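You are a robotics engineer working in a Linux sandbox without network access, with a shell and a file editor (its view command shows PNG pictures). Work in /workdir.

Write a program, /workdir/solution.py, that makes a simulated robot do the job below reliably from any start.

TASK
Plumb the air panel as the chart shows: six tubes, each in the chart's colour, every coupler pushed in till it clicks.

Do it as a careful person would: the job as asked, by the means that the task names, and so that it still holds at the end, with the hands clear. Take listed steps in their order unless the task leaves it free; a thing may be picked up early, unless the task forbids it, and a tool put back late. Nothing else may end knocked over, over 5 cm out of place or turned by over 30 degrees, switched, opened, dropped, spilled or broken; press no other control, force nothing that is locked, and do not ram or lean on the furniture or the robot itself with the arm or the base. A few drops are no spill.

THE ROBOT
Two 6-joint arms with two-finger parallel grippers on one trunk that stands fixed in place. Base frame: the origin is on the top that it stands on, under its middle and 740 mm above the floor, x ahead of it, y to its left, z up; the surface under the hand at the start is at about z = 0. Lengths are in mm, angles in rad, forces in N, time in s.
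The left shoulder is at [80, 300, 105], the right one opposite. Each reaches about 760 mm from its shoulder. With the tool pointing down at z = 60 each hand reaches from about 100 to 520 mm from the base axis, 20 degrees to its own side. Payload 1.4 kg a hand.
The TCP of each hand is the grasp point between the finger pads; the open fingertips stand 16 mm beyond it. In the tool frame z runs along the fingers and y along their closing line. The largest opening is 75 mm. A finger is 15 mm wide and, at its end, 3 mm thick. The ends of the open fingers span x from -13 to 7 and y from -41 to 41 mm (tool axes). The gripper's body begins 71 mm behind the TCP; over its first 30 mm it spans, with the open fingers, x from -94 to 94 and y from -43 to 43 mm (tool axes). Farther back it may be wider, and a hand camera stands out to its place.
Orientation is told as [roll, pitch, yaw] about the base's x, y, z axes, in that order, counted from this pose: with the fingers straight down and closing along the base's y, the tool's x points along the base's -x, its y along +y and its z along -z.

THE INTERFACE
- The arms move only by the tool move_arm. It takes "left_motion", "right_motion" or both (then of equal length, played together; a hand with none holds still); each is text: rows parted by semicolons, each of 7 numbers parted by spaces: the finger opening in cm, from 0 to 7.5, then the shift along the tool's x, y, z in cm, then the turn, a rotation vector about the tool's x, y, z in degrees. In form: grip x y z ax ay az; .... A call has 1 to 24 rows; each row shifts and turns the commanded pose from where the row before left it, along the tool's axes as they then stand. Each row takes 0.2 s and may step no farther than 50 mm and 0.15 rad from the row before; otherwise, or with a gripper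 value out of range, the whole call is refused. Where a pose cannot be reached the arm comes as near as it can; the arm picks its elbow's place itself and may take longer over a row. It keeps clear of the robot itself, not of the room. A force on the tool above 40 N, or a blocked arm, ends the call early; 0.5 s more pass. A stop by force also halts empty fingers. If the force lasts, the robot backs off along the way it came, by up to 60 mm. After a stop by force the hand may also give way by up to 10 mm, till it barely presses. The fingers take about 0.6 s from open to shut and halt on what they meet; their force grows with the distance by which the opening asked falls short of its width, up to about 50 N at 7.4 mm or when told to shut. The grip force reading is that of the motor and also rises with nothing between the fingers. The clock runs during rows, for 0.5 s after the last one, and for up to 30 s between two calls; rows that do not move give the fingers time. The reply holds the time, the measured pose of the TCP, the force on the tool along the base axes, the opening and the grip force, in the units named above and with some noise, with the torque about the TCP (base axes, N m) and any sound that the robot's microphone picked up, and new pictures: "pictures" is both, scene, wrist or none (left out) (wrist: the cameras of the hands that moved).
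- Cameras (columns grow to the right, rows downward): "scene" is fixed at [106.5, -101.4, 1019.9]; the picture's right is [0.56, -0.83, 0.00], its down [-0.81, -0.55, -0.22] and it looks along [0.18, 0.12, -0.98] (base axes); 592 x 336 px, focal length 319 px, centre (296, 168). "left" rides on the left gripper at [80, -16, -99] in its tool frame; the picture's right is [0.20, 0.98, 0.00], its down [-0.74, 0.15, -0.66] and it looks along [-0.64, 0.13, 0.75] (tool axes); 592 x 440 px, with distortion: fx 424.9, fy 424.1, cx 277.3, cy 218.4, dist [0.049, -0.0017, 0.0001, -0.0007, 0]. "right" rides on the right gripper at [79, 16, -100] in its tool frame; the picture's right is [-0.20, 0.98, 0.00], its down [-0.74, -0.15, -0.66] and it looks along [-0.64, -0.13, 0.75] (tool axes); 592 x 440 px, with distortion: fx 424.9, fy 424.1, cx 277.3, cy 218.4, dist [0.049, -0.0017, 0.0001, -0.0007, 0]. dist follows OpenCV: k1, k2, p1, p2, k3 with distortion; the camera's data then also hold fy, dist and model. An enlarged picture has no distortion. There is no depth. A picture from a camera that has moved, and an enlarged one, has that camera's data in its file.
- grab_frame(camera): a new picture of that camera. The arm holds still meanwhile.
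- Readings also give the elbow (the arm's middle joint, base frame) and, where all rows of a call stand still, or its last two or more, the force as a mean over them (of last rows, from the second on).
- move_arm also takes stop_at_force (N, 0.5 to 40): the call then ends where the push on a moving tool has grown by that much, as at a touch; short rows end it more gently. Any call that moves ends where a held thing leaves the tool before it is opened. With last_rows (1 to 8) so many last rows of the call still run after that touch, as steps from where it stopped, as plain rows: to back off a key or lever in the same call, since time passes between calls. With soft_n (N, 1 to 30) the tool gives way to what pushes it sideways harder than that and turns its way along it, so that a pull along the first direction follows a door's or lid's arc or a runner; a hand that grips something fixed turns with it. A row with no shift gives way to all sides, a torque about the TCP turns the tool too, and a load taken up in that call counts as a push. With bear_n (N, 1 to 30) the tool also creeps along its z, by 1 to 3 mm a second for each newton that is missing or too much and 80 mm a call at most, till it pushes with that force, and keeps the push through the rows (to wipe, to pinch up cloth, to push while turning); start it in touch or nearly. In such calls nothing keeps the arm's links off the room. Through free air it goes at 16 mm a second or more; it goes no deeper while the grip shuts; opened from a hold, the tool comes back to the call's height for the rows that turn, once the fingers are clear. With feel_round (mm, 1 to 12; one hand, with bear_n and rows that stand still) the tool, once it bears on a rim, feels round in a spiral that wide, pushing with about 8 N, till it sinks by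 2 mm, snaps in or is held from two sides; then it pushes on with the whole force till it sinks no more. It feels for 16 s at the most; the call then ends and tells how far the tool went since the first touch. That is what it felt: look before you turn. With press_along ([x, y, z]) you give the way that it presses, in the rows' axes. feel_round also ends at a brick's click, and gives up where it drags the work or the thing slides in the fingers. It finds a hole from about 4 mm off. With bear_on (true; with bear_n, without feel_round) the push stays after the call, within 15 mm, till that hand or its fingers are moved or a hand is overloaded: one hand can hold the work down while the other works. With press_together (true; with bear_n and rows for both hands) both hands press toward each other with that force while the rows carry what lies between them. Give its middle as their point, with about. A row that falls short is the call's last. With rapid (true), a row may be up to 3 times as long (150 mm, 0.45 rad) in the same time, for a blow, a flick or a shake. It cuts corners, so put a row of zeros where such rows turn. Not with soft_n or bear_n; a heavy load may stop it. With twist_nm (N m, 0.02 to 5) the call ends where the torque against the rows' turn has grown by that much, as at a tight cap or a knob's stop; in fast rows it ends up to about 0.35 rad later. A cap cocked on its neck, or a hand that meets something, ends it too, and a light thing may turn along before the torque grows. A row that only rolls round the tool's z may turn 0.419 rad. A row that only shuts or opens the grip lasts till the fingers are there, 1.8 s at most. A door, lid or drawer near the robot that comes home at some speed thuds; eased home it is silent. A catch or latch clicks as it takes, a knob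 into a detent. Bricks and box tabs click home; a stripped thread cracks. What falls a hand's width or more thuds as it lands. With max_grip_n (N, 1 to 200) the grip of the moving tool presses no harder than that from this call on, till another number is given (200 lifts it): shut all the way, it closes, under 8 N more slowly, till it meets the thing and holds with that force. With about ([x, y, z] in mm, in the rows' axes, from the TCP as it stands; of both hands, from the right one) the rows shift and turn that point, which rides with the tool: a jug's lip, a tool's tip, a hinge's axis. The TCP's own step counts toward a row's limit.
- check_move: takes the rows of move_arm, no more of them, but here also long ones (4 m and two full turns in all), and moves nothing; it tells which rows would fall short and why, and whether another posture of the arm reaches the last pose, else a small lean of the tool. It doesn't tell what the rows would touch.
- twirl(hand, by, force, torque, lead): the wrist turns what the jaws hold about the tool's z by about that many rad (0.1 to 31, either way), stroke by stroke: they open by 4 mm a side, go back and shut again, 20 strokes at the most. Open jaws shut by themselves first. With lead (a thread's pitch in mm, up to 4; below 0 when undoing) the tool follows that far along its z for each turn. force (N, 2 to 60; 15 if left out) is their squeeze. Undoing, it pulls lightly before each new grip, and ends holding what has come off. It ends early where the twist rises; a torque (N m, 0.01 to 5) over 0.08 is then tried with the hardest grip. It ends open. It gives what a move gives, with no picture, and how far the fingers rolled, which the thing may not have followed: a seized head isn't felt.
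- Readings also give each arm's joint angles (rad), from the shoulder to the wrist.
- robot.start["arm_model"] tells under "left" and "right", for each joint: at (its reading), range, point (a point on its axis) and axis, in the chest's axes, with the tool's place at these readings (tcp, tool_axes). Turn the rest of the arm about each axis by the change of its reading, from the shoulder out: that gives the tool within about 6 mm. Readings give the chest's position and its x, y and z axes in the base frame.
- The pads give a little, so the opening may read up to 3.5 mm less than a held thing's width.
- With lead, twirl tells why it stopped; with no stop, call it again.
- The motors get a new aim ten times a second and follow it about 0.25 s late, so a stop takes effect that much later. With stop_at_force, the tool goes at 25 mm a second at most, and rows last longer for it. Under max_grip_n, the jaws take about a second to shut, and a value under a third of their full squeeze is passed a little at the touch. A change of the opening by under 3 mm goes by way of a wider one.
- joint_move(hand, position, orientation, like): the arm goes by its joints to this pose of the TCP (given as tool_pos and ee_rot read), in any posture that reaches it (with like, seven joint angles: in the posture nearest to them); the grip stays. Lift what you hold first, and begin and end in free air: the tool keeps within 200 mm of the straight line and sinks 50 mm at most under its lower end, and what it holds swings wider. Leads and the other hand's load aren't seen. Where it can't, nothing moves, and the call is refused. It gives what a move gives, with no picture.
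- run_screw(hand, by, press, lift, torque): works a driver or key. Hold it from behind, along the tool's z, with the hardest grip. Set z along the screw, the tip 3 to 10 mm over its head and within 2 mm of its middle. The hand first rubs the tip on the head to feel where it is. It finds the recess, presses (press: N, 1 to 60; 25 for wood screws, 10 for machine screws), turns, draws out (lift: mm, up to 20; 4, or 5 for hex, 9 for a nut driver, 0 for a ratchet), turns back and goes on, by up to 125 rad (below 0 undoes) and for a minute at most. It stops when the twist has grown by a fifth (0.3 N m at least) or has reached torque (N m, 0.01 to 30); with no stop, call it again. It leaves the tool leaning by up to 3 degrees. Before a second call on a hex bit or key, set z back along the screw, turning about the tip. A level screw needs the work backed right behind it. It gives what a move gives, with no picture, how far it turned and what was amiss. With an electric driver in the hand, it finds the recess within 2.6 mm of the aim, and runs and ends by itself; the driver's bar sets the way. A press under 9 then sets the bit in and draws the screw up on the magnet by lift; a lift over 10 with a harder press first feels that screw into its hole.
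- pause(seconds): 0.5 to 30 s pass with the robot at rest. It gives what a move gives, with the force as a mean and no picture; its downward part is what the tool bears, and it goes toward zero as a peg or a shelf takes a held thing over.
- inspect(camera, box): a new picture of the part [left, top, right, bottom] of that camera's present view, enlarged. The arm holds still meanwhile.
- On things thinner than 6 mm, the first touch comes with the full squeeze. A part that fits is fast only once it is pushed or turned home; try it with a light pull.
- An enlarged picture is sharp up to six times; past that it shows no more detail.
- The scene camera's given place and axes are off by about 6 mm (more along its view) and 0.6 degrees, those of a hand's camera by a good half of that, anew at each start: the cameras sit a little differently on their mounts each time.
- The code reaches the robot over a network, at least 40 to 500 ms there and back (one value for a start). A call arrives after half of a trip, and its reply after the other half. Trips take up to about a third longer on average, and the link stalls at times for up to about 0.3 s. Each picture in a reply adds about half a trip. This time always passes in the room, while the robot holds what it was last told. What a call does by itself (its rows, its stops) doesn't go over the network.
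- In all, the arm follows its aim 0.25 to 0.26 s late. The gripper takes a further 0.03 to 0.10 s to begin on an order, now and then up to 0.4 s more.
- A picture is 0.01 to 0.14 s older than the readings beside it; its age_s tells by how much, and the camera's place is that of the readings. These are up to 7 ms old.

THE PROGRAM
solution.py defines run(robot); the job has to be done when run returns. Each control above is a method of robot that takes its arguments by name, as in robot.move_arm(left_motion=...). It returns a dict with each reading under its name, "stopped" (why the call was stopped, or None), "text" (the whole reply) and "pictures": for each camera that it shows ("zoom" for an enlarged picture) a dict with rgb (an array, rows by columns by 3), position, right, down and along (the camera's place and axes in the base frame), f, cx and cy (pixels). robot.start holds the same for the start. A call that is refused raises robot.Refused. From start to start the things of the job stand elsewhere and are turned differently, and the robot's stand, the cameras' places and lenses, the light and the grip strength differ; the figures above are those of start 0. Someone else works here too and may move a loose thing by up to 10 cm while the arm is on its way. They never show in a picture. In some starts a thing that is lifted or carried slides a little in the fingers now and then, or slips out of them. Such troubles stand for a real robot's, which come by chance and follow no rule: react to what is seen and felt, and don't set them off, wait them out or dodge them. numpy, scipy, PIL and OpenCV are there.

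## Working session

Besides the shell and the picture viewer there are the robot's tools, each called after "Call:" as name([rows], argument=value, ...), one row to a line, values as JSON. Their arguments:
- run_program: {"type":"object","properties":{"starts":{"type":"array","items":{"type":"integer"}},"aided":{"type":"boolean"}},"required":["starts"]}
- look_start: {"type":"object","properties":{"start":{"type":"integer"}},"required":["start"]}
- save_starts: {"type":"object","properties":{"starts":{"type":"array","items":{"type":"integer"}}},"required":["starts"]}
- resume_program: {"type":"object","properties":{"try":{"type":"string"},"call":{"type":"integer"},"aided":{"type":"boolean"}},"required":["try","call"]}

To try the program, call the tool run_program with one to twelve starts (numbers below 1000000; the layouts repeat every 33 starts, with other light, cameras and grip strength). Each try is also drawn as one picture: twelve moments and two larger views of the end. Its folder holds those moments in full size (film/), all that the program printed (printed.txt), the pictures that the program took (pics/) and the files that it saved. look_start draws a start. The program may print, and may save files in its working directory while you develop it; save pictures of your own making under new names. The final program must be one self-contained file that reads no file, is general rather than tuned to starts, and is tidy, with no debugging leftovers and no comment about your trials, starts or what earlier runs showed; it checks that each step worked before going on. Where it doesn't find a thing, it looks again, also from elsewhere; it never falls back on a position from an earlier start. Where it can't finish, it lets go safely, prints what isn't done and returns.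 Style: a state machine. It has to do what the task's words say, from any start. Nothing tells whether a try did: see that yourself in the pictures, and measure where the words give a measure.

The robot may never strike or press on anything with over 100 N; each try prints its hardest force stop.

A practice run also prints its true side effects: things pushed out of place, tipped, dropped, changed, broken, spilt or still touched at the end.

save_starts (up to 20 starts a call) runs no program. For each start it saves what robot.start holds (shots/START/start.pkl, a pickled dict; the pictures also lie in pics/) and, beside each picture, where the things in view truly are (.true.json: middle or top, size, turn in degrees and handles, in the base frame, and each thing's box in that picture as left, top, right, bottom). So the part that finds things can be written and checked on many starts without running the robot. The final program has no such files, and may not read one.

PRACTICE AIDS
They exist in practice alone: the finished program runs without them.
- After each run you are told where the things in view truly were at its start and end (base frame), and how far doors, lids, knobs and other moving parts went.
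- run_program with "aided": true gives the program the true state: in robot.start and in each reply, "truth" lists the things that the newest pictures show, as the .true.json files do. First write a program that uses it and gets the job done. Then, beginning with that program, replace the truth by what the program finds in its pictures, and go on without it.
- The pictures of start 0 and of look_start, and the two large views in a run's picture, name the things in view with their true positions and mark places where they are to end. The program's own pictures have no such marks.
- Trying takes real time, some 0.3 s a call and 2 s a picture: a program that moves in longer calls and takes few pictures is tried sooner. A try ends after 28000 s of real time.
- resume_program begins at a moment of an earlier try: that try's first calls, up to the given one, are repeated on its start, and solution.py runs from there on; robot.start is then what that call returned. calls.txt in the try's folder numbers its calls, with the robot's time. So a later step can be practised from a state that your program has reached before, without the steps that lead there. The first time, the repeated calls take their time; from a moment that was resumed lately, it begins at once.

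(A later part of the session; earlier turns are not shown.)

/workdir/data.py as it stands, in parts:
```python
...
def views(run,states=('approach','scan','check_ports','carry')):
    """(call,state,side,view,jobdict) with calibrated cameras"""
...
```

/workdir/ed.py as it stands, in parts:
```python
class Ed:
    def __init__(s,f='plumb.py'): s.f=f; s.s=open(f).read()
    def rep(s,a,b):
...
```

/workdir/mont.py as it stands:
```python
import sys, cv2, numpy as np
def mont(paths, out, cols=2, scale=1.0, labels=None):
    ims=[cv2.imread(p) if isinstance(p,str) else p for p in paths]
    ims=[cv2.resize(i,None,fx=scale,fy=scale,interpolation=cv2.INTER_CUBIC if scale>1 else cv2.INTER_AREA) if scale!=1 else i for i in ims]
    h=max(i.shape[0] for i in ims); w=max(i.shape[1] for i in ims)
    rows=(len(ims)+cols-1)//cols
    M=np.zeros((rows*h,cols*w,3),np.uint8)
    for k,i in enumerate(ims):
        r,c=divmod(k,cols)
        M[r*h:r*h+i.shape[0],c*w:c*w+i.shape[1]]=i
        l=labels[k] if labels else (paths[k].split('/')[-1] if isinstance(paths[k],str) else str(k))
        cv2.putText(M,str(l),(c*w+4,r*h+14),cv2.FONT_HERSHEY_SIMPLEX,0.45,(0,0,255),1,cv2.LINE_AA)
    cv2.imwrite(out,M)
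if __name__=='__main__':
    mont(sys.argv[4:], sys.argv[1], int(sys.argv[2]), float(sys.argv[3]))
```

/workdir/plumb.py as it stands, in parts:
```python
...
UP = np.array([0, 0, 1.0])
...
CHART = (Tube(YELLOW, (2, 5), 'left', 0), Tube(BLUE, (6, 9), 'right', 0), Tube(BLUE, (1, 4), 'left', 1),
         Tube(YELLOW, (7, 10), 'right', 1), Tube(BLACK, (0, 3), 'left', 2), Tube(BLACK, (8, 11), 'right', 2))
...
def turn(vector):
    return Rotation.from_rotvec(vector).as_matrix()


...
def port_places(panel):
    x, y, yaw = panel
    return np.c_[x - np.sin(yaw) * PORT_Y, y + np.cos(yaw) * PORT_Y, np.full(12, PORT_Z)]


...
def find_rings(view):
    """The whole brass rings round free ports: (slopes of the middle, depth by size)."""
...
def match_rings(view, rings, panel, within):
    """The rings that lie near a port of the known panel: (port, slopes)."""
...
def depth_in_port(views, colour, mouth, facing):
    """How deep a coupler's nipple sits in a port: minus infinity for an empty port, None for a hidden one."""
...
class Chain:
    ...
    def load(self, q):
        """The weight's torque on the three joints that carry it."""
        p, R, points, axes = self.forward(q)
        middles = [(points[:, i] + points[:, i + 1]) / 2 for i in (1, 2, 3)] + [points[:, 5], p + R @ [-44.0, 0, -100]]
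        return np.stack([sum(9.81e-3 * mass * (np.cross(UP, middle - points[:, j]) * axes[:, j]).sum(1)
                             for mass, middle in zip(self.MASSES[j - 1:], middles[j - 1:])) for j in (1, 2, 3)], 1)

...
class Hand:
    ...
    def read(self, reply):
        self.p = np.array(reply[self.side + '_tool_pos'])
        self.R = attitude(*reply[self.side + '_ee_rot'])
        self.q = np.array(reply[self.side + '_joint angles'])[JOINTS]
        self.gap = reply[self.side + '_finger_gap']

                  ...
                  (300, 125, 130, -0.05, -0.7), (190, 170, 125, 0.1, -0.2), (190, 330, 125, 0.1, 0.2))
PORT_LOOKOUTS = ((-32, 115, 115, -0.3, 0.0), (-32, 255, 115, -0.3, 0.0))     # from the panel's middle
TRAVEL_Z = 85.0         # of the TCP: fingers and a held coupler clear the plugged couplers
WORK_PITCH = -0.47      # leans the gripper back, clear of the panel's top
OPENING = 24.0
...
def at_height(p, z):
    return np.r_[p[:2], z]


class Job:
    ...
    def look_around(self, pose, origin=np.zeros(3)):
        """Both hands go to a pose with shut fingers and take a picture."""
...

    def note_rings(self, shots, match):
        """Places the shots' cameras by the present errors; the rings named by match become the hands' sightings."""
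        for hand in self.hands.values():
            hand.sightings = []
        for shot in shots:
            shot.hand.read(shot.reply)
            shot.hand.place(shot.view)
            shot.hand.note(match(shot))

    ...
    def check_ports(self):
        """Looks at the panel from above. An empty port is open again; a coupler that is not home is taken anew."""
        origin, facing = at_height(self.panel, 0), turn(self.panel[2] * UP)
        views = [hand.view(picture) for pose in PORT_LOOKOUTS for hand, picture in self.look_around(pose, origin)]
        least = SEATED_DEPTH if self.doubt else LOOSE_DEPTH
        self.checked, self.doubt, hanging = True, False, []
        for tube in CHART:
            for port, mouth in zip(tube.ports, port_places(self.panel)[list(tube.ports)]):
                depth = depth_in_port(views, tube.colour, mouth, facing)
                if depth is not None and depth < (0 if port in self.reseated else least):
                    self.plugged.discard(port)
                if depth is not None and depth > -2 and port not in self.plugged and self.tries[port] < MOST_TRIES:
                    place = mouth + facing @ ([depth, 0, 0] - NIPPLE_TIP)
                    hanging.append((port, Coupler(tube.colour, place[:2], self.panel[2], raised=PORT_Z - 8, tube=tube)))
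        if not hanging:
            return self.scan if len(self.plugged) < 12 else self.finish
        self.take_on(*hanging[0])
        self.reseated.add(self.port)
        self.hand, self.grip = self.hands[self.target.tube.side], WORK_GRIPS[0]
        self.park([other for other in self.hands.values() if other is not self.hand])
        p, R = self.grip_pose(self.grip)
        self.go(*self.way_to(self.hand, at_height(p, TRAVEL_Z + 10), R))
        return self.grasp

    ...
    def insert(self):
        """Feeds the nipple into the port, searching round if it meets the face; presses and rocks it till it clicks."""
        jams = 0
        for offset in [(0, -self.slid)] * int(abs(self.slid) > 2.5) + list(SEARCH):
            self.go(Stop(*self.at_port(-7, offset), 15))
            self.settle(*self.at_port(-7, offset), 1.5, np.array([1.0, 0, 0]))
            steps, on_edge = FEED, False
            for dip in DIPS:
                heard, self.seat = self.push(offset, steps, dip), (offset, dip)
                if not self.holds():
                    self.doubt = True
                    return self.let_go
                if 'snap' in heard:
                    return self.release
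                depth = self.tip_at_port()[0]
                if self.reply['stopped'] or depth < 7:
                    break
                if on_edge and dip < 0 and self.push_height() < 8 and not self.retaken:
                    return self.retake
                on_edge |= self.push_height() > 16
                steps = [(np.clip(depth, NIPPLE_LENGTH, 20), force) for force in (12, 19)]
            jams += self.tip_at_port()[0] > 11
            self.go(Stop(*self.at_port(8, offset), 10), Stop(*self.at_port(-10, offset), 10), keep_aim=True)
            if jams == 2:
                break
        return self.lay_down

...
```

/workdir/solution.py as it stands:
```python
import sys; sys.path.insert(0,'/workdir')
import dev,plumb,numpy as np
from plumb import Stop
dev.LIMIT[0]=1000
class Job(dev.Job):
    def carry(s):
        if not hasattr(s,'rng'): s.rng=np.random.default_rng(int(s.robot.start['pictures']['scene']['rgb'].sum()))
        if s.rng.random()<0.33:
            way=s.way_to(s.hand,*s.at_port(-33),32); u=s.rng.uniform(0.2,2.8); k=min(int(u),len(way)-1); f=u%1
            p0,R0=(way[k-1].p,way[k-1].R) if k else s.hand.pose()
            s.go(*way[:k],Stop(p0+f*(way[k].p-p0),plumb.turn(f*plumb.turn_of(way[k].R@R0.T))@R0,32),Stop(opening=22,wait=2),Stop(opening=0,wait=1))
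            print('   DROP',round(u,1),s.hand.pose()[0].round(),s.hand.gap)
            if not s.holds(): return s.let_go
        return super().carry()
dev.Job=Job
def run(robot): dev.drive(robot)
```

View /workdir/runs/042_start368/film.png

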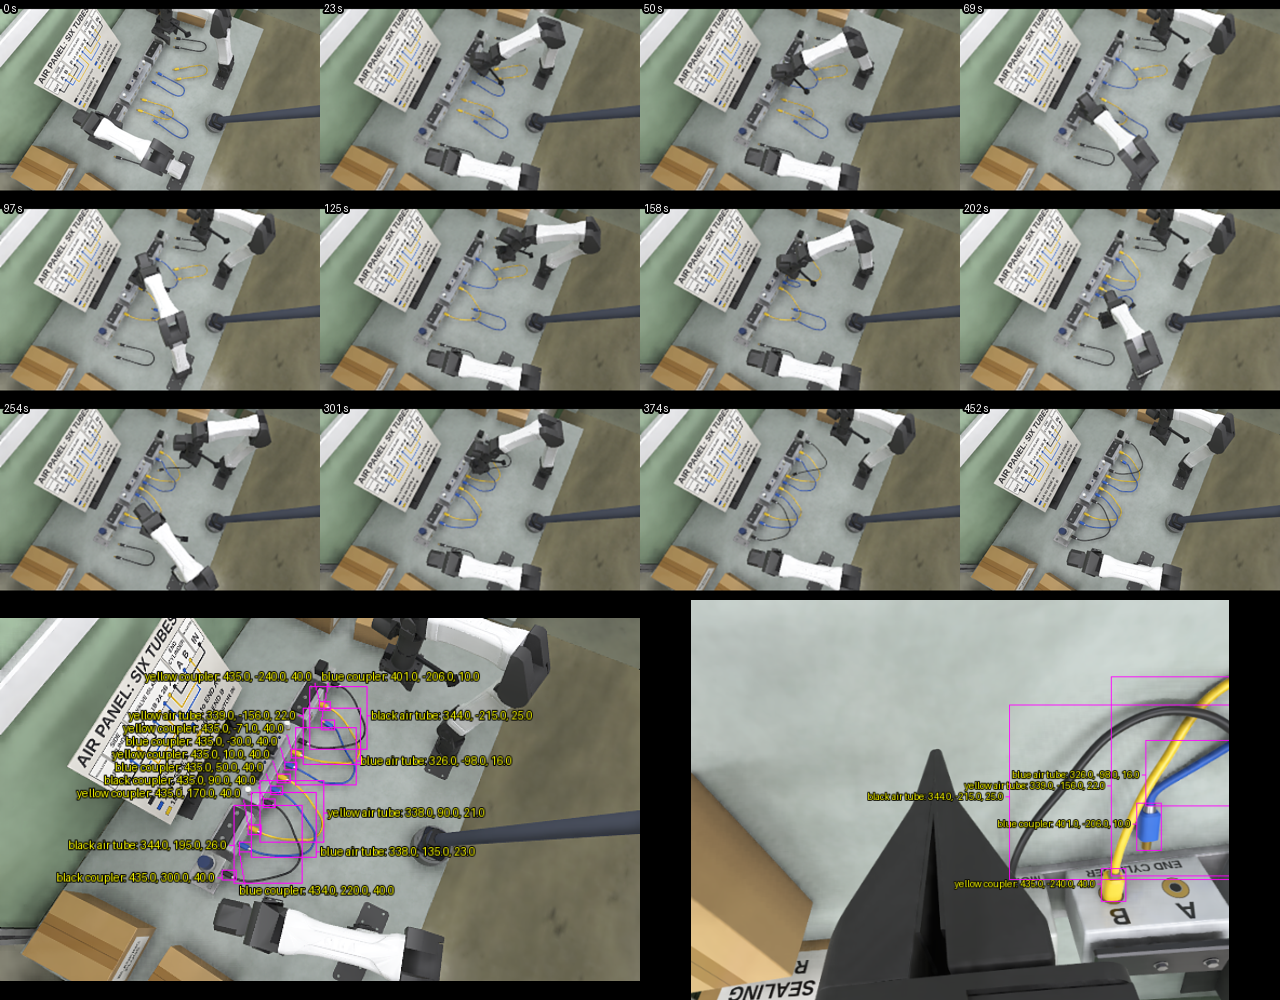

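```bash
cd /workdir && grep -n -A8 "check_ports" runs/042_start368/log.txt | cut -c1-250 | head -60; cat pics.py; python3 pics.py 042_start368 2 1.0 211-212:right 235-236:right
```

```text
201:[171 t=317] check_ports 
202-   port 10.6
203-   port 12.5
204-   port 11.6
205-   port 9.6
206-   port 9.7
207-   port 11.1
208-   port 12.7
209-   port 12.0
--
252:[210 t=396] check_ports 
253-   port 10.4
254-   port 13.4
255-   port 10.2
256-   port None
257-   port 10.0
258-   port 11.2
259-   port 11.7
260-   port 12.1
--
295:[234 t=445] check_ports 
296-   port 10.8
297-   port 11.7
298-   port 11.0
299-   port None
300-   port 10.0
301-   port 11.1
302-   port 12.1
303-   port 11.7
import sys,dev,cv2
from mont import mont
# python3 pics.py run cols scale call[:side] ...
L=dev.load(sys.argv[1]); ims=[];lab=[]
for a in sys.argv[4:]:
    rng,_,side=a.partition(':'); lo,_,hi=rng.partition('-'); hi=hi or lo
    for n,s,r in L:
        if int(lo)<=n<=int(hi):
            for k,p in r.get('pictures',{}).items():
                if k!='scene' and k.startswith(side): ims.append(p['rgb'][:300,:,::-1].copy()); lab.append(f'{n} {s} {k}')
mont(ims,'v/a.png',int(sys.argv[2]),float(sys.argv[3]),lab); print(lab)
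['211 check_ports right', '212 check_ports right', '235 check_ports right', '236 check_ports right']
```

View /workdir/v/a.png

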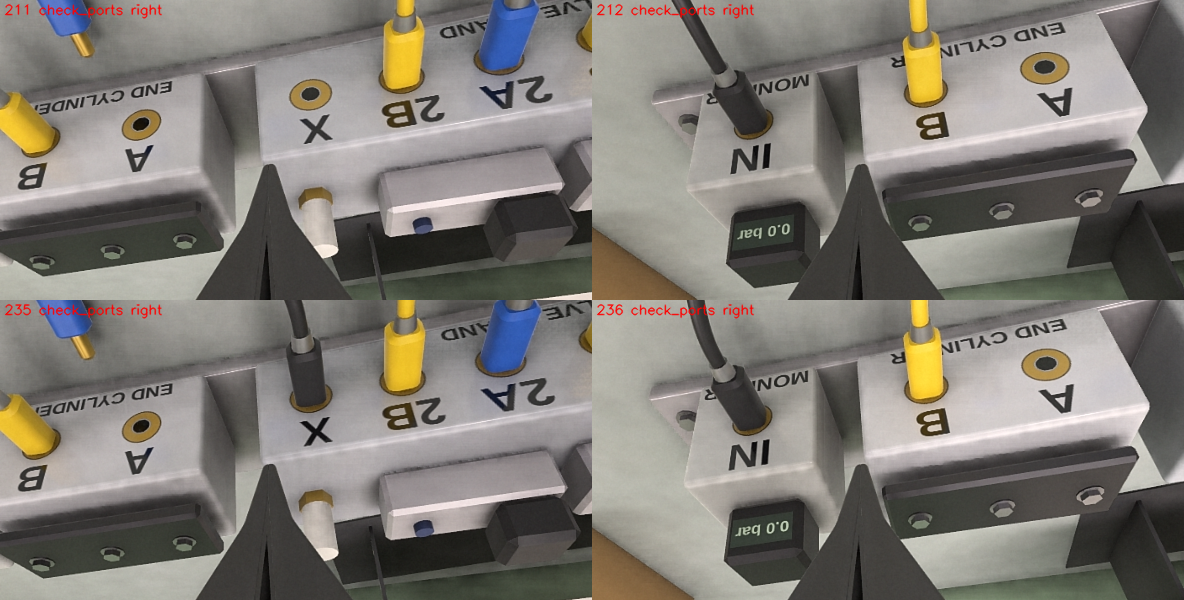

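```bash
cd /workdir && cat mkports.py; echo ------; cat evalports.py; echo ------; cat dev.py
```

```text
import glob,pickle,numpy as np,data,plumb,sys
from multiprocessing import Pool
def f(run):
    V=data.views(run,('check_ports',)); out=[]
    for i in range(0,len(V)-3,4):
        g=V[i:i+4]; T={}
        for x in g:
            for t in x[5] or []:
                if t['name'].endswith('coupler'): T[round(t['centre'][1],-1),t['name']]=t['centre']
        out.append((run,g[0][0],[x[3] for x in g],g[0][4]['panel'],g[0][4]['plugged'],T))
    return out[:2]
runs=[r[5:] for r in sorted(glob.glob('runs/02[02]*'))]
with Pool(2) as p: R=sum(p.map(f,runs),[])
pickle.dump(R,open('ports.pkl','wb')); print(len(R))
------
import pickle,numpy as np,plumb,sys
from plumb import *
R=pickle.load(open('ports.pkl','rb'))
COL={p:t.colour for t in CHART for p in t.ports}
def test(label,show=False):
    D=[]
    for run,n,views,panel,plugged,T in R:
        d=[plumb.depth_in_port(views,COL[p],port_places(panel)[p],turn(panel[2]*UP)) for p in range(12)]
        if show: print(run,n,' '.join(('%5.1f'%x if x is not None else ' None')+(' ' if p in plugged else '*') for p,x in enumerate(d)))
        D.append([x if x is not None and p in plugged and x>-50 else np.nan for p,x in enumerate(d)])
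    D=np.array(D,float); np.set_printoptions(precision=1,suppress=True,linewidth=200)
    print(label,'\n mean',np.nanmean(D,0),'\n min ',np.nanmin(D,0),'\n max ',np.nanmax(D,0),'nan',np.isnan(D).sum())
if __name__=='__main__': test('now',True)
------
import pickle,sys,time,copy,numpy as np,cv2
import plumb
np.set_printoptions(precision=2,suppress=True,linewidth=250,legacy='1.25')
LIMIT=[600]
class Spy:
    def __init__(s,robot): s.r=robot; s.start=robot.start; s.Refused=robot.Refused; s.n=0; s.t=0; s.log=[(0,'start',robot.start)]; s.state=''; s.truth=[]
    def __getattr__(s,k):
        f=getattr(s.r,k)
        def g(**a):
            if s.t>LIMIT[0]: raise SystemExit('time cap')
            r=f(**a); s.n+=1; s.t=r.get('time',s.t); s.log.append((s.n,s.state,r))
            if r.get('truth') and r['pictures']: s.truth=r['truth']
            for l in r['text'].split('\n'):
                if not l.startswith(('time','left_','right_','chest','left joints','right joints','taken','heard: snap','stops so far','every row')) and 'times; it' not in l and l.strip(): print('   >> call',s.n,l[:250])
            return r
        return g
class Job(plumb.Job):
    def take_stock(s,sightings):
        r=super().take_stock(sightings)
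        print('stock',' '.join('%s%s%d,%d/%d(%.2f,%.2f)'%(plumb.COLOURS[c.colour][2],c.tube.side[0],*c.place,np.degrees(c.heading),c.score,c.clutter) for c in sorted(s.loose,key=lambda c:-c.place[1])))
        return r
    def hover(s,aside):
        v,f=super().hover(aside); t=s.target
        if f:
            c=max(f,key=lambda c:c.score-np.linalg.norm(c.place-t.place)/100-abs(plumb.wrap(c.heading-t.heading))/10)
            print('   hover',c.place.round(1),round(np.degrees(c.heading),1),round(c.score,2),round(c.clutter,2),s.grip,'dip %d'%np.degrees(c.dip),s.hand.side[0] if s.hand.side!=t.tube.side else '','~' if aside else '')
        elif v: print('   none'+'~'*bool(aside))
        return v,f
    def holds(s):
        if s.robot.state=='grasp': print('   grip',(*s.berth,round(s.landing)),(s.hand.pose()[0]-s.grip_pose(s.grip)[0]).round(1),s.hand.gap)
        elif not super().holds(): print('   LOST',s.hand.gap)
        return super().holds()
    def let_go(s):
        if s.target.score==0: print('   TUG',s.target.place.round(),round(np.degrees(s.target.heading)),'z%d'%s.target.raised,round(s.target.clutter,2),s.grip,s.hand.side[0],'gap',s.hand.gap,'to',s.hand.pose()[0].round())
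        return super().let_go()
    def slide_seen(s,view):
        r=super().slide_seen(view); print('   held',s.held[0].round(1),'slid',r); return r
    def push(s,offset,steps,dip):
        if len(steps)>3: print('   before',s.tip_at_port().round(1))
        h=super().push(offset,steps,dip)
        print('   push',(12,)+steps[-1][1:]+((dip,) if dip else ()),s.tip_at_port().round(1),s.reply[s.hand.side+'_wrist_force'],'h%d'%s.push_height(),h); return h
    def shake_off(s):
        if s.robot.state=='release': print('plugged',plumb.PORTS[s.port])
        if s.hand.gap>=2 or s.hand.pose()[0][2]<plumb.TRAVEL_Z-10: print('   shake',s.hand.gap,s.hand.pose()[0].round())
        super().shake_off()
_depth=plumb.depth_in_port
def depth_in_port(*a):
    d=_depth(*a); print('   port',d and round(d,1)); return d
plumb.depth_in_port=depth_in_port
def drive(robot,hook=None,job=None,state=None,n0=0):
    spy=Spy(robot); spy.n=n0
    if job is None: job=Job(spy); state=job.survey
    else: job.robot=spy; state=getattr(job,state)
    real=sys.stdout; sys.stdout=open('log.txt','w',buffering=1)
    saves={}; t0=time.process_time()
    try:
        while state:
            spy.state=state.__name__
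            if spy.state in ('choose','approach','grasp','carry','insert','scan','check_ports','tug'):
                d={k:v for k,v in job.__dict__.items() if k not in ('robot','reply','debug')}; saves[spy.n,spy.state]=pickle.dumps(d)
            print('[%d t=%.0f] %s'%(spy.n,job.reply['time'],spy.state), plumb.PORTS[job.port] if spy.state=='approach' else '')
            name=spy.state; state=state()
            if name=='survey' and job.panel is not None:
                print('panel',job.panel)
                for h in job.hands.values(): print(h.side,len(h.sightings),np.degrees(h.error[:9]),h.error[9:12],'rms %.2f'%np.std(h.misfit(h.error,job.panel)[15:]))
            if name in ('approach','carry') and spy.truth and job.target is not None:
                ref=np.r_[job.target.place,7] if name=='approach' else job.hand.pose()[0]
                T=[t for t in spy.truth if t['name']==plumb.COLOURS[job.target.colour]+' coupler']
                if T: t=min(T,key=lambda t:np.linalg.norm(t['centre']-ref)); print('   T',t['centre'],t['yaw']+90,t['tilt'])
            if hook and hook(job,name): break
    finally:
        for f in (sys.stdout,real): print('RESULT plugged',len(job.plugged),'tries',job.tries,'calls',spy.n,'t',job.reply['time'],'cpu %.0f'%(time.process_time()-t0),file=f)
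        sys.stdout=real
        pickle.dump(saves,open('saves.pkl','wb'))
        for _,_,r in spy.log:
            for p in r.get('pictures',{}).values(): p['rgb']=cv2.imencode('.png',p['rgb'])[1]
        pickle.dump(spy.log,open('log.pkl','wb'))
def restore(robot,run,call,state):
    job=Job.__new__(Job); job.__dict__.update(pickle.loads(pickle.load(open(f'/workdir/runs/{run}/saves.pkl','rb'))[call,state])); job.reply=robot.start; job.robot=robot
    job.__dict__.setdefault('retaken',False); job.__dict__.setdefault('misses',np.zeros(12)); job.__dict__.setdefault('tugs',dict.fromkeys(plumb.CHART,0))
    return job
def load(run):
    L=pickle.load(open(f'/workdir/runs/{run}/log.pkl','rb'))
    for _,_,r in L:
        for p in r.get('pictures',{}).values(): p['rgb']=cv2.imdecode(p['rgb'],1)
    return L
```

```bash
cd /workdir && ls runs | cut -c1-3 | uniq -c | tail -25; for r in runs/04[12]_*; do echo $r $(grep -c "port None" $r/log.txt) $(grep -c "port -inf" $r/log.txt) $(grep -c "check_ports" $r/log.txt); done; du -sh runs; df -h /workdir | tail -1
```

```text
      1 018
      3 019
     12 020
      1 021
     12 022
     12 023
     12 024
     12 025
      1 026
     10 027
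     12 028
     12 029
      1 030
      1 031
     10 032
     12 033
      1 034
      1 035
      1 036
      1 037
      1 038
      1 039
      1 040
     12 041
     10 042
runs/041_start330 0 0 1
runs/041_start333 0 0 1
runs/041_start334 0 0 1
runs/041_start335 0 0 1
runs/041_start337 0 0 1
runs/041_start344 0 0 1
runs/041_start347 0 0 1
runs/041_start349 0 0 1
runs/041_start351 0 0 1
runs/041_start357 0 0 1
runs/041_start359 0 0 1
runs/041_start360 0 0 1
runs/042_start363 0 0 1
runs/042_start366 0 0 1
runs/042_start367 0 0 1
runs/042_start368 2 4 3
runs/042_start370 0 0 1
runs/042_start372 0 0 1
runs/042_start377 0 0 1
runs/042_start380 0 0 1
runs/042_start381 0 0 1
runs/042_start382 0 0 1
29G	runs
/dev/vda        252G   32G   50G  40% /
```

```bash
cd /workdir && cat data.py; cat > mkports2.py <<'EOF'
import glob,pickle,numpy as np,data,plumb,sys
from multiprocessing import Pool
def f(run):
    try: V=data.views(run,('check_ports',))
    except Exception as e: print(run,repr(e)); return []
    out=[]
    for i in range(0,len(V)-3,4):
        g=V[i:i+4]; T={}
        for x in g:
            for t in x[5] or []:
                if t['name'].endswith('coupler'): T[round(t['centre'][1],-1),t['name']]=t['centre']
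        out.append((run,g[0][0],[x[3] for x in g],g[0][4]['panel'],g[0][4]['plugged'],T))
    return out[:4]
runs=[r[5:] for r in sorted(glob.glob('runs/02[3-79]*')+glob.glob('runs/03[23]*')+glob.glob('runs/04[12]*'))]
with Pool(2) as p: R=sum(p.map(f,runs),[])
pickle.dump(R,open('ports2.pkl','wb')); print(len(R))
EOF
time python3 mkports2.py
```

```text
import dev,pickle,numpy as np,os
from plumb import *
def views(run,states=('approach','scan','check_ports','carry')):
    """(call,state,side,view,jobdict) with calibrated cameras"""
    L=dev.load(run); S=pickle.load(open(f'/workdir/runs/{run}/saves.pkl','rb')); keys=sorted(S); out=[]
    for n,s,r in L:
        if s in states and r.get('pictures'):
            ks=[k for k in keys if k[0]<n and k[1]==s] or keys[:1]
            d=pickle.loads(S[ks[-1]])
            for side,p in r['pictures'].items():
                if side in d['hands']:
                    h=d['hands'][side]; h.read(r); out.append((n,s,side,h.view(p),d,r.get('truth')))
    return out
026_start139 FileNotFoundError(2, 'No such file or directory')
106
real	0m38.554s
user	0m51.292s
sys	0m9.715s
```

```bash
cd /workdir && cat > evalports2.py <<'EOF'
import pickle,numpy as np,plumb,sys
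from plumb import *
R=pickle.load(open('ports2.pkl','rb'))+pickle.load(open('ports.pkl','rb'))
COL={p:t.colour for t in CHART for p in t.ports}
ok=0
for run,n,views,panel,plugged,T in R:
    empty={port for v in views for port,_ in match_rings(v,find_rings(v),panel,8)}
    d=[plumb.depth_in_port(views,COL[p],port_places(panel)[p],turn(panel[2]*UP)) for p in range(12)]
    if len(plugged)==12 and not empty and all(x is not None and x>8.5 for x in d): ok+=1; continue
    print(run,n,' '.join(('%5.1f'%x if x is not None else ' None')+(' ' if p in plugged else '*')+('O' if p in empty else ' ') for p,x in enumerate(d)))
print(ok,len(R))
EOF
time python3 evalports2.py
```

```text
024_start73 156   8.2     9.4     9.2     9.2     9.7    10.6    12.0    12.9    11.5    12.5    12.8    10.0  
024_start74 155  13.2    12.7    12.5    12.2     5.8    12.9    11.6    12.1    10.9    11.1    12.0    11.4  
025_start139 153   7.7     9.4     9.5     9.5    10.4    11.0    11.8    11.5    10.8    11.7    12.4    10.7  
027_start135 195   8.7     9.5    10.9    10.6     9.8    12.3    11.2    12.0    -inf*O  10.9    11.8    10.6  
029_start235 183  10.3    10.8     9.9    11.6    13.0    12.3    11.4    -inf*O  10.0    10.4    11.0    10.2  
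029_start238 173   7.1     9.3     9.5     9.6    11.0    12.3    11.7    12.5    11.1    11.2    12.5    11.1  
032_start269 298   8.0    10.5     9.6    -inf*O  10.6    11.4    10.3    12.2    10.7    10.3    11.5     9.4  
032_start278 353  11.2    11.0    11.5    11.7    11.9    12.1    11.4    11.4    -inf*O  11.2    11.3     9.9  
033_start304 158   8.2     9.9     9.5     9.6     9.8    12.9    11.3    12.1    10.1    10.8    11.9    10.5  
033_start324 315  10.8    11.5    10.7    11.3    10.9    10.7    None*O   8.4     8.7    -inf*O   8.5     9.4  
041_start357 152  11.0    12.1    11.4    11.4    11.8    11.7     8.5     8.9     8.1     7.7     8.9     8.4  
042_start368 172  -inf*O   9.7    10.6    -inf*O  11.1    12.5    11.6    12.7    -inf*O   9.6    12.0    10.3  
042_start368 211  10.2    10.0    10.4    10.4    11.2    13.4    10.2    11.7    -inf*O  None O  12.1    10.2  
042_start368 235  10.1    10.0    10.8    10.5    11.1    11.7    11.0    12.1    10.0    None O  11.7    10.2  
020_start42 190  11.8    12.4    11.3    11.1    12.0    12.3    13.4    13.1    11.9    12.0    11.0*   11.8  
020_start47 137  11.8    13.0    12.9    12.6    13.4    13.3    11.8    -inf*O  -inf O  12.0    -inf*O   5.3  
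020_start47 148  11.6    13.0    13.1    12.4    13.5    14.2    11.7    -inf*O  -inf*O  11.4    -inf*O  10.3  
020_start50 202  12.0    12.3    11.5    11.3    10.2    11.7    12.9    -inf*O  12.3    12.7    11.5    11.4  
020_start60 153  11.0    11.9    10.5    11.0    12.0    11.2    -inf*O  -inf O  12.3    -inf*O  12.3    12.7  
020_start60 225  10.9    12.2    10.7    11.3    12.0    11.3    -inf*O  -inf*O  11.4    None*O  -inf O  11.4  
022_start51 138  -inf*O  12.2    11.8    -inf*O  12.5    12.4    11.1    -inf*O  -inf*O  11.6    -inf*O  -inf*O
115 136
real	1m38.230s
user	3m0.120s
sys	0m1.756s
```

```bash
cd /workdir && sed -n '/\[149 t=/,/\[176 t=/p' runs/042_start368/log.txt | grep -v "^   port" | cut -c1-250; python3 pics.py 042_start368 3 0.72 150-175:right
```

```text
[149 t=278] choose 
[149 t=278] approach X
   hover [ 425.6 -143.3] 43.8 0.84 0.01 (-0.6, -0.4) dip -1  
   T [384.0, 315.0, 7.0] 12.0 90
[153 t=279] grasp 
   grip (-7, 7, 0) [ 1.1 -0.4  0.5] 0.0
[155 t=284] let_go 
[156 t=287] scan 
stock al381,372/14(0.93,0.00) al392,308/14(0.92,0.00) ar403,-138/46(1.00,0.00)
[159 t=293] choose 
[159 t=293] approach X
   hover [ 398.2 -126.4] 46.9 0.74 0.0 (-0.6, 0) dip 8  
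   T [384.0, 315.0, 7.0] 12.0 90
[162 t=296] grasp 
   grip (0, 0, 0) [0.2 0.2 0.8] 12.9
[164 t=301] carry 
   held [-7.3 -0.  17.7] slid 2.5
   T [384.0, 315.0, 7.0] 12.0 90
[165 t=304] insert 
   before [-7.4 -0.5 -0.6]
   push (12, 14) [27.3 -0.3  9.6] [-15.9, -0.6, 2.9] h9 
   push (12, 19) [28.6 -1.8  7.2] [-28.8, 0.9, 10.1] h20 
   push (12, 19, -0.14) [28.3 -1.3  6.7] [-22.6, -0.7, 5.5] h1 
[169 t=311] retake 
   LOST 0.0
[170 t=314] let_go 
[171 t=317] check_ports 
[173 t=321] scan 
stock al381,371/14(0.93,0.00) al392,308/14(0.93,0.00) ar416,-117/36(0.57,0.00)
[176 t=329] choose 
['151 approach right', '157 scan right', '158 scan right', '159 scan right', '161 approach right', '165 carry right', '172 check_ports right', '173 check_ports right', '174 scan right', '175 scan right']
```

View /workdir/v/a.png

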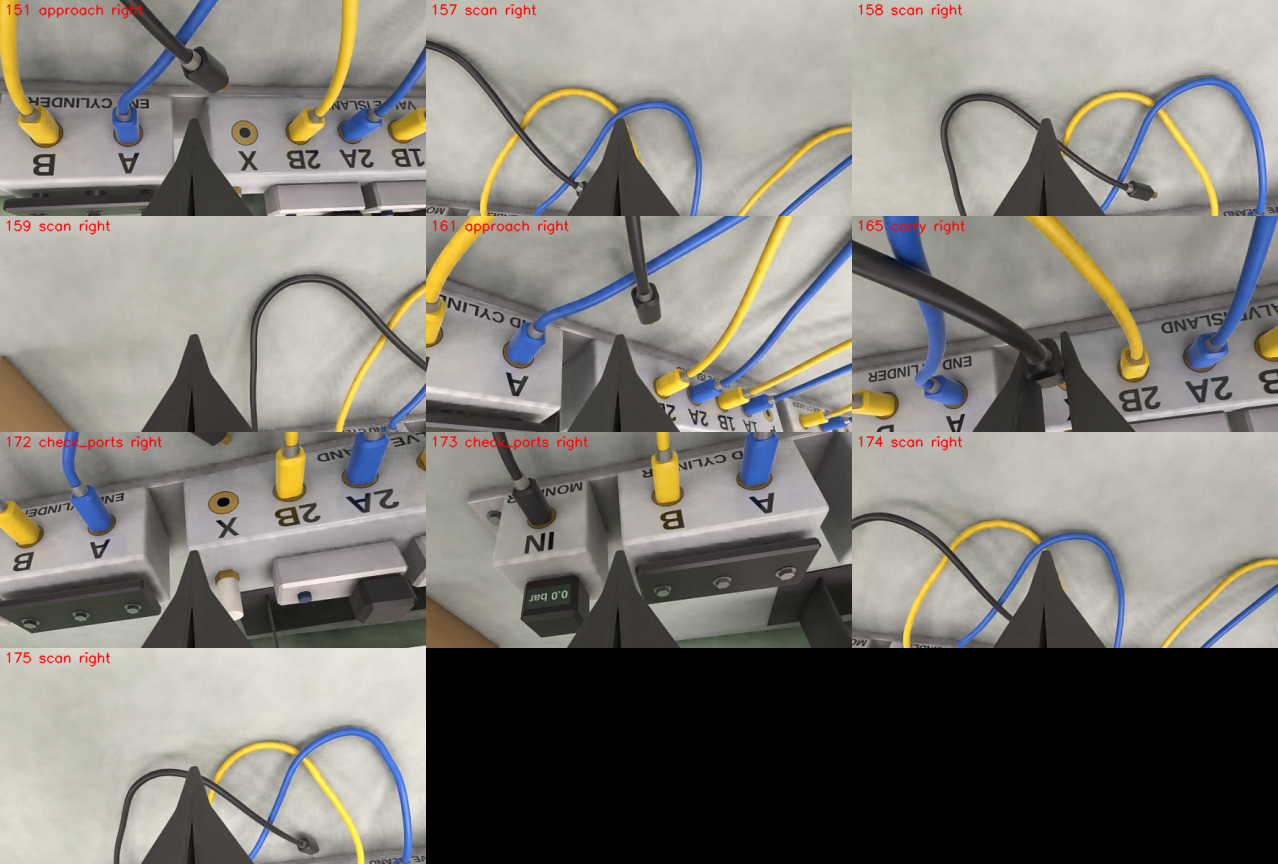

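```bash
cd /workdir && cat > depthstat.py <<'EOF'
import glob,re,collections
H=collections.Counter(); seqs=[]
for f in sorted(glob.glob('runs/02[3-9]*/log.txt')+glob.glob('runs/03[23]*/log.txt')+glob.glob('runs/04*/log.txt')):
    cur=None
    for l in open(f):
        if l.startswith('   before'): cur=[f[5:-8]]; seqs.append(cur)
        m=re.match(r'\s+push \(12, ([-\d., ]+)\) \[\s*(\S+)\s+(\S+)\s+(\S+?)\s*\] (.*)',l)
        if m and cur is not None: cur.append((m[1],float(m[2]),float(m[4]),'snap' in m[5]))
for s in seqs:
    if len(s)>1: H[int(s[1][1]//2*2),'first' if s[1][3] else 'later' if s[-1][3] else 'never']+=1
for d in sorted({k[0] for k in H}): print(d,[H[d,k] for k in ('first','later','never')])
for s in seqs:
    if len(s)>1 and max(x[1] for x in s[1:])>21: print(s)
EOF
python3 depthstat.py
```

```text
-6 [0, 0, 2]
-4 [0, 0, 3]
-2 [0, 0, 11]
0 [0, 0, 5]
2 [0, 0, 14]
4 [1, 0, 14]
6 [3, 5, 11]
8 [3, 13, 5]
10 [5, 5, 11]
12 [29, 8, 0]
14 [424, 10, 7]
16 [540, 10, 7]
18 [143, 4, 0]
20 [8, 2, 1]
26 [0, 0, 1]
['024_start85', ('14', 17.4, 1.8, False), ('19', 19.2, 1.8, False), ('19, -0.14', 25.0, -1.1, False), ('19, 0.12', 19.1, -2.0, False)]
['024_start87', ('14', 15.3, -0.0, False), ('19', 22.3, 1.4, True)]
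['025_start146', ('14', 20.2, -0.5, False), ('19', 21.6, -0.5, False), ('19, -0.14', 21.9, 1.1, True)]
['029_start252', ('14', 16.4, -0.2, False), ('19', 20.0, 0.6, False), ('19, -0.14', 21.3, 2.1, False), ('19, 0.12', 15.5, -0.8, False)]
['029_start252', ('14', 17.0, -0.3, False), ('19', 22.1, 0.6, True)]
['033_start316', ('14', 16.3, 1.1, False), ('19', 18.9, -1.8, False), ('19, -0.14', 22.7, -0.3, False), ('19, 0.12', 16.5, -1.4, False)]
['033_start324', ('14', 18.7, -1.0, False), ('19', 20.7, -0.6, False), ('19, -0.14', 21.4, 1.5, True)]
['041_start349', ('14', 20.4, 0.1, False), ('19', 21.6, -0.5, False), ('19, -0.14', 24.9, 2.1, False), ('19, 0.12', 19.6, -0.7, False)]
['041_start349', ('14', 17.1, 7.0, False), ('19', 19.2, 5.8, False), ('19, -0.14', 24.5, 3.2, False), ('19, 0.12', 19.1, 0.6, False)]
['041_start351', ('14', 20.2, -0.1, False), ('19', 22.4, -1.0, True)]
['042_start368', ('14', 27.3, 9.6, False), ('19', 28.6, 7.2, False), ('19, -0.14', 28.3, 6.7, False)]
```

```bash
cd /workdir && cp plumb.py plumb_v10.py && python3 - <<'EOF'
s=open('plumb.py').read()
def rep(a,b):
    global s
    assert s.count(a)==1,a
    s=s.replace(a,b)
rep('''PORT_LOOKOUTS = ((-32, 115, 115, -0.3, 0.0), (-32, 255, 115, -0.3, 0.0))     # from the panel's middle
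''','''PORT_LOOKOUTS = ((-32, 115, 115, -0.3, 0.0), (-32, 255, 115, -0.3, 0.0))     # from the panel's middle
SPARE_PORT_LOOKOUTS = ((-32, 185, 115, -0.3, 0.0), (-45, 120, 115, -0.3, -0.3))
''')
rep('''    def note_rings(self, shots, match):''','''    def look_at_ports(self):
        """How deep each port's coupler sits, from more places while one is hidden. A whole ring is an empty port."""
        views, depths, facing = [], {}, turn(self.panel[2] * UP)
        for count, pose in enumerate(PORT_LOOKOUTS + SPARE_PORT_LOOKOUTS, 1):
            views += [hand.view(picture) for hand, picture in self.look_around(pose, at_height(self.panel, 0))]
            if count >= len(PORT_LOOKOUTS):
                depths = {port: depth_in_port(views, tube.colour, port_places(self.panel)[port], facing)
                          for tube in CHART for port in tube.ports}
                for view in views:
                    depths.update((port, -np.inf) for port, _ in match_rings(view, find_rings(view), self.panel, 8))
                if None not in depths.values():
                    break
        return depths

    def note_rings(self, shots, match):''')
rep('''        origin, facing = at_height(self.panel, 0), turn(self.panel[2] * UP)
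        views = [hand.view(picture) for pose in PORT_LOOKOUTS for hand, picture in self.look_around(pose, origin)]
''','''        depths, facing = self.look_at_ports(), turn(self.panel[2] * UP)
''')
rep('''                depth = depth_in_port(views, tube.colour, mouth, facing)
''','''                depth = depths[port]
''')
rep('''                if self.reply['stopped'] or depth < 7:
''','''                if self.reply['stopped'] or not 7 < depth < 26:     # on the face, or the nipple is not where expected
''')
open('plumb.py','w').write(s)
EOF
awk 'length>120' plumb.py; cat res.py; python3 res.py 042_start368 210 check_ports; cat solution.py
```

```text
import sys
run,call,state=sys.argv[1:4]; stop=sys.argv[4] if len(sys.argv)>4 else 'False'
open('solution.py','w').write(f'''import sys; sys.path.insert(0,'/workdir')
import dev
def run(robot):
    dev.LIMIT[0]=900
    dev.drive(robot,hook=lambda job,name:{stop},job=dev.restore(robot,{run!r},{call},{state!r}),state={state!r},n0={call})
''')
import sys; sys.path.insert(0,'/workdir')
import dev
def run(robot):
    dev.LIMIT[0]=900
    dev.drive(robot,hook=lambda job,name:False,job=dev.restore(robot,'042_start368',210,'check_ports'),state='check_ports',n0=210)
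```

```bash
cd /workdir && sed -i 's/^import dev$/import dev,plumb\nplumb.PORT_LOOKOUTS+=plumb.SPARE_PORT_LOOKOUTS; plumb.SPARE_PORT_LOOKOUTS=()/' solution.py && cat solution.py
```

```text
import sys; sys.path.insert(0,'/workdir')
import dev,plumb
plumb.PORT_LOOKOUTS+=plumb.SPARE_PORT_LOOKOUTS; plumb.SPARE_PORT_LOOKOUTS=()
def run(robot):
    dev.LIMIT[0]=900
    dev.drive(robot,hook=lambda job,name:False,job=dev.restore(robot,'042_start368',210,'check_ports'),state='check_ports',n0=210)
```

Call:
resume_program(try="042_start368", call=210, aided=true)

```text
start 368: the program ran to its end; ended at 544 s after 86 calls; force stops 0; side effects: none; picture: runs/043_start368/film.png
truly, at the start (base frame, mm): black air tube middle [275.0, 324.0, 4.0]; black coupler middle [371.0, 377.0, 7.0], turned -78.0 degrees; black coupler middle [384.0, 315.0, 7.0], turned -78.0 degrees; blue air tube middle [178.0, 112.0, 5.0]; blue coupler middle [286.0, 132.0, 7.0], turned -97.0 degrees; blue coupler middle [276.0, 68.0, 8.0], turned -96.0 degrees; yellow air tube middle [288.0, 68.0, 4.0]; yellow coupler middle [387.0, 115.0, 7.0], turned -82.0 degrees; yellow coupler middle [396.0, 51.0, 7.0], turned -82.0 degrees; blue air tube middle [289.0, -88.0, 4.0]; blue coupler middle [396.0, -65.0, 7.0], turned -95.0 degrees; blue coupler middle [391.0, -128.0, 7.0], turned -95.0 degrees; yellow air tube middle [215.0, -236.0, 4.0]; yellow coupler middle [278.0, -148.0, 7.0], turned -53.0 degrees; yellow coupler middle [317.0, -199.0, 7.0], turned -53.0 degrees; black air tube middle [287.0, -395.0, 4.0]
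truly, at the end (base frame, mm): black air tube middle [344.0, 195.0, 26.0]; black coupler middle [435.0, 300.0, 40.0], turned -90.0 degrees; black coupler middle [435.0, 90.0, 40.0], turned -90.0 degrees; blue air tube middle [338.0, 135.0, 23.0]; blue coupler middle [434.0, 220.0, 40.0], turned -90.0 degrees; blue coupler middle [435.0, 50.0, 40.0], turned -90.0 degrees; yellow air tube middle [338.0, 90.0, 21.0]; yellow coupler middle [435.0, 170.0, 40.0], turned -90.0 degrees; yellow coupler middle [435.0, 10.0, 40.0], turned -90.0 degrees; blue air tube middle [339.0, -97.0, 25.0]; blue coupler middle [435.0, -30.0, 40.0], turned -89.0 degrees; blue coupler middle [433.0, -190.0, 40.0], turned -90.0 degrees; yellow air tube middle [339.0, -156.0, 22.0]; yellow coupler middle [435.0, -71.0, 40.0], turned -88.0 degrees; yellow coupler middle [435.0, -240.0, 40.0], turned -90.0 degrees; black air tube middle [343.0, -216.0, 32.0]
RESULT plugged 12 tries [1.  2.1 1.  1.  1.  1.  1.  1.  8.  2.  1.  1. ] calls 296 t 543.9 cpu 16
```

```bash
cd /workdir && ALL=1 python3 brief.py 043_start368 | cut -c1-220; grep -c "port None" runs/043_start368/log.txt; python3 pics.py 043_start368 4 0.54 1-4
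```

```text
===== 043_start368
[210 t=396] check_ports
[214 t=403] scan stock
[217 t=411] END A H404,-211/-2dip-5 G(-35,14,0) z0.4 g12.9 s1.0 P14:13,0,-1 h-21 P19:18,-1,0 h-35 snap OK
[230 t=433] X none none~ none~
[236 t=439] scan stock
[245 t=457] X
[245 t=457] tug
[258 t=480] let_go TUG [286. -231.] 38 z17 0.18 (-0.2, 0) r gap 4.6 to [262. -306. 44.]
[259 t=483] scan stock
[262 t=488] X H430,-140/49(0.35,0.32)dip-5 H422,-120/-125(0.02,0.05)dip-5~ H426,-173/26(0.37,0.09)~ H429,-182/21(0.72,0.26)(-0.47,-0.4)dip-5 G(0,35,0) z2.9 g0.0
[275 t=503] let_go
[276 t=505] scan stock
[279 t=511] X H375,-197/45(0.7,0.07)(-0.47,0.4)dip10 G(0,21,0) z-0.2 g12.9 s0.0 P14:11,-1,1 h2 P19:16,-2,1 h-8 snap OK
[291 t=534] check_ports
[295 t=540] finish
[296 t=544] report
1Traceback (most recent call last):
  File "/workdir/pics.py", line 11, in <module>
    mont(ims,'v/a.png',int(sys.argv[2]),float(sys.argv[3]),lab); print(lab)
    ~~~~^^^^^^^^^^^^^^^^^^^^^^^^^^^^^^^^^^^^^^^^^^^^^^^^^^^^^^^
  File "/workdir/mont.py", line 5, in mont
    h=max(i.shape[0] for i in ims); w=max(i.shape[1] for i in ims)
ValueError: max() iterable argument is empty
```

```bash
cd /workdir && python3 pics.py 043_start368 4 0.54 292-295
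```

```text
['292 check_ports right', '292 check_ports left', '293 check_ports right', '293 check_ports left', '294 check_ports right', '294 check_ports left', '295 check_ports right', '295 check_ports left']
```

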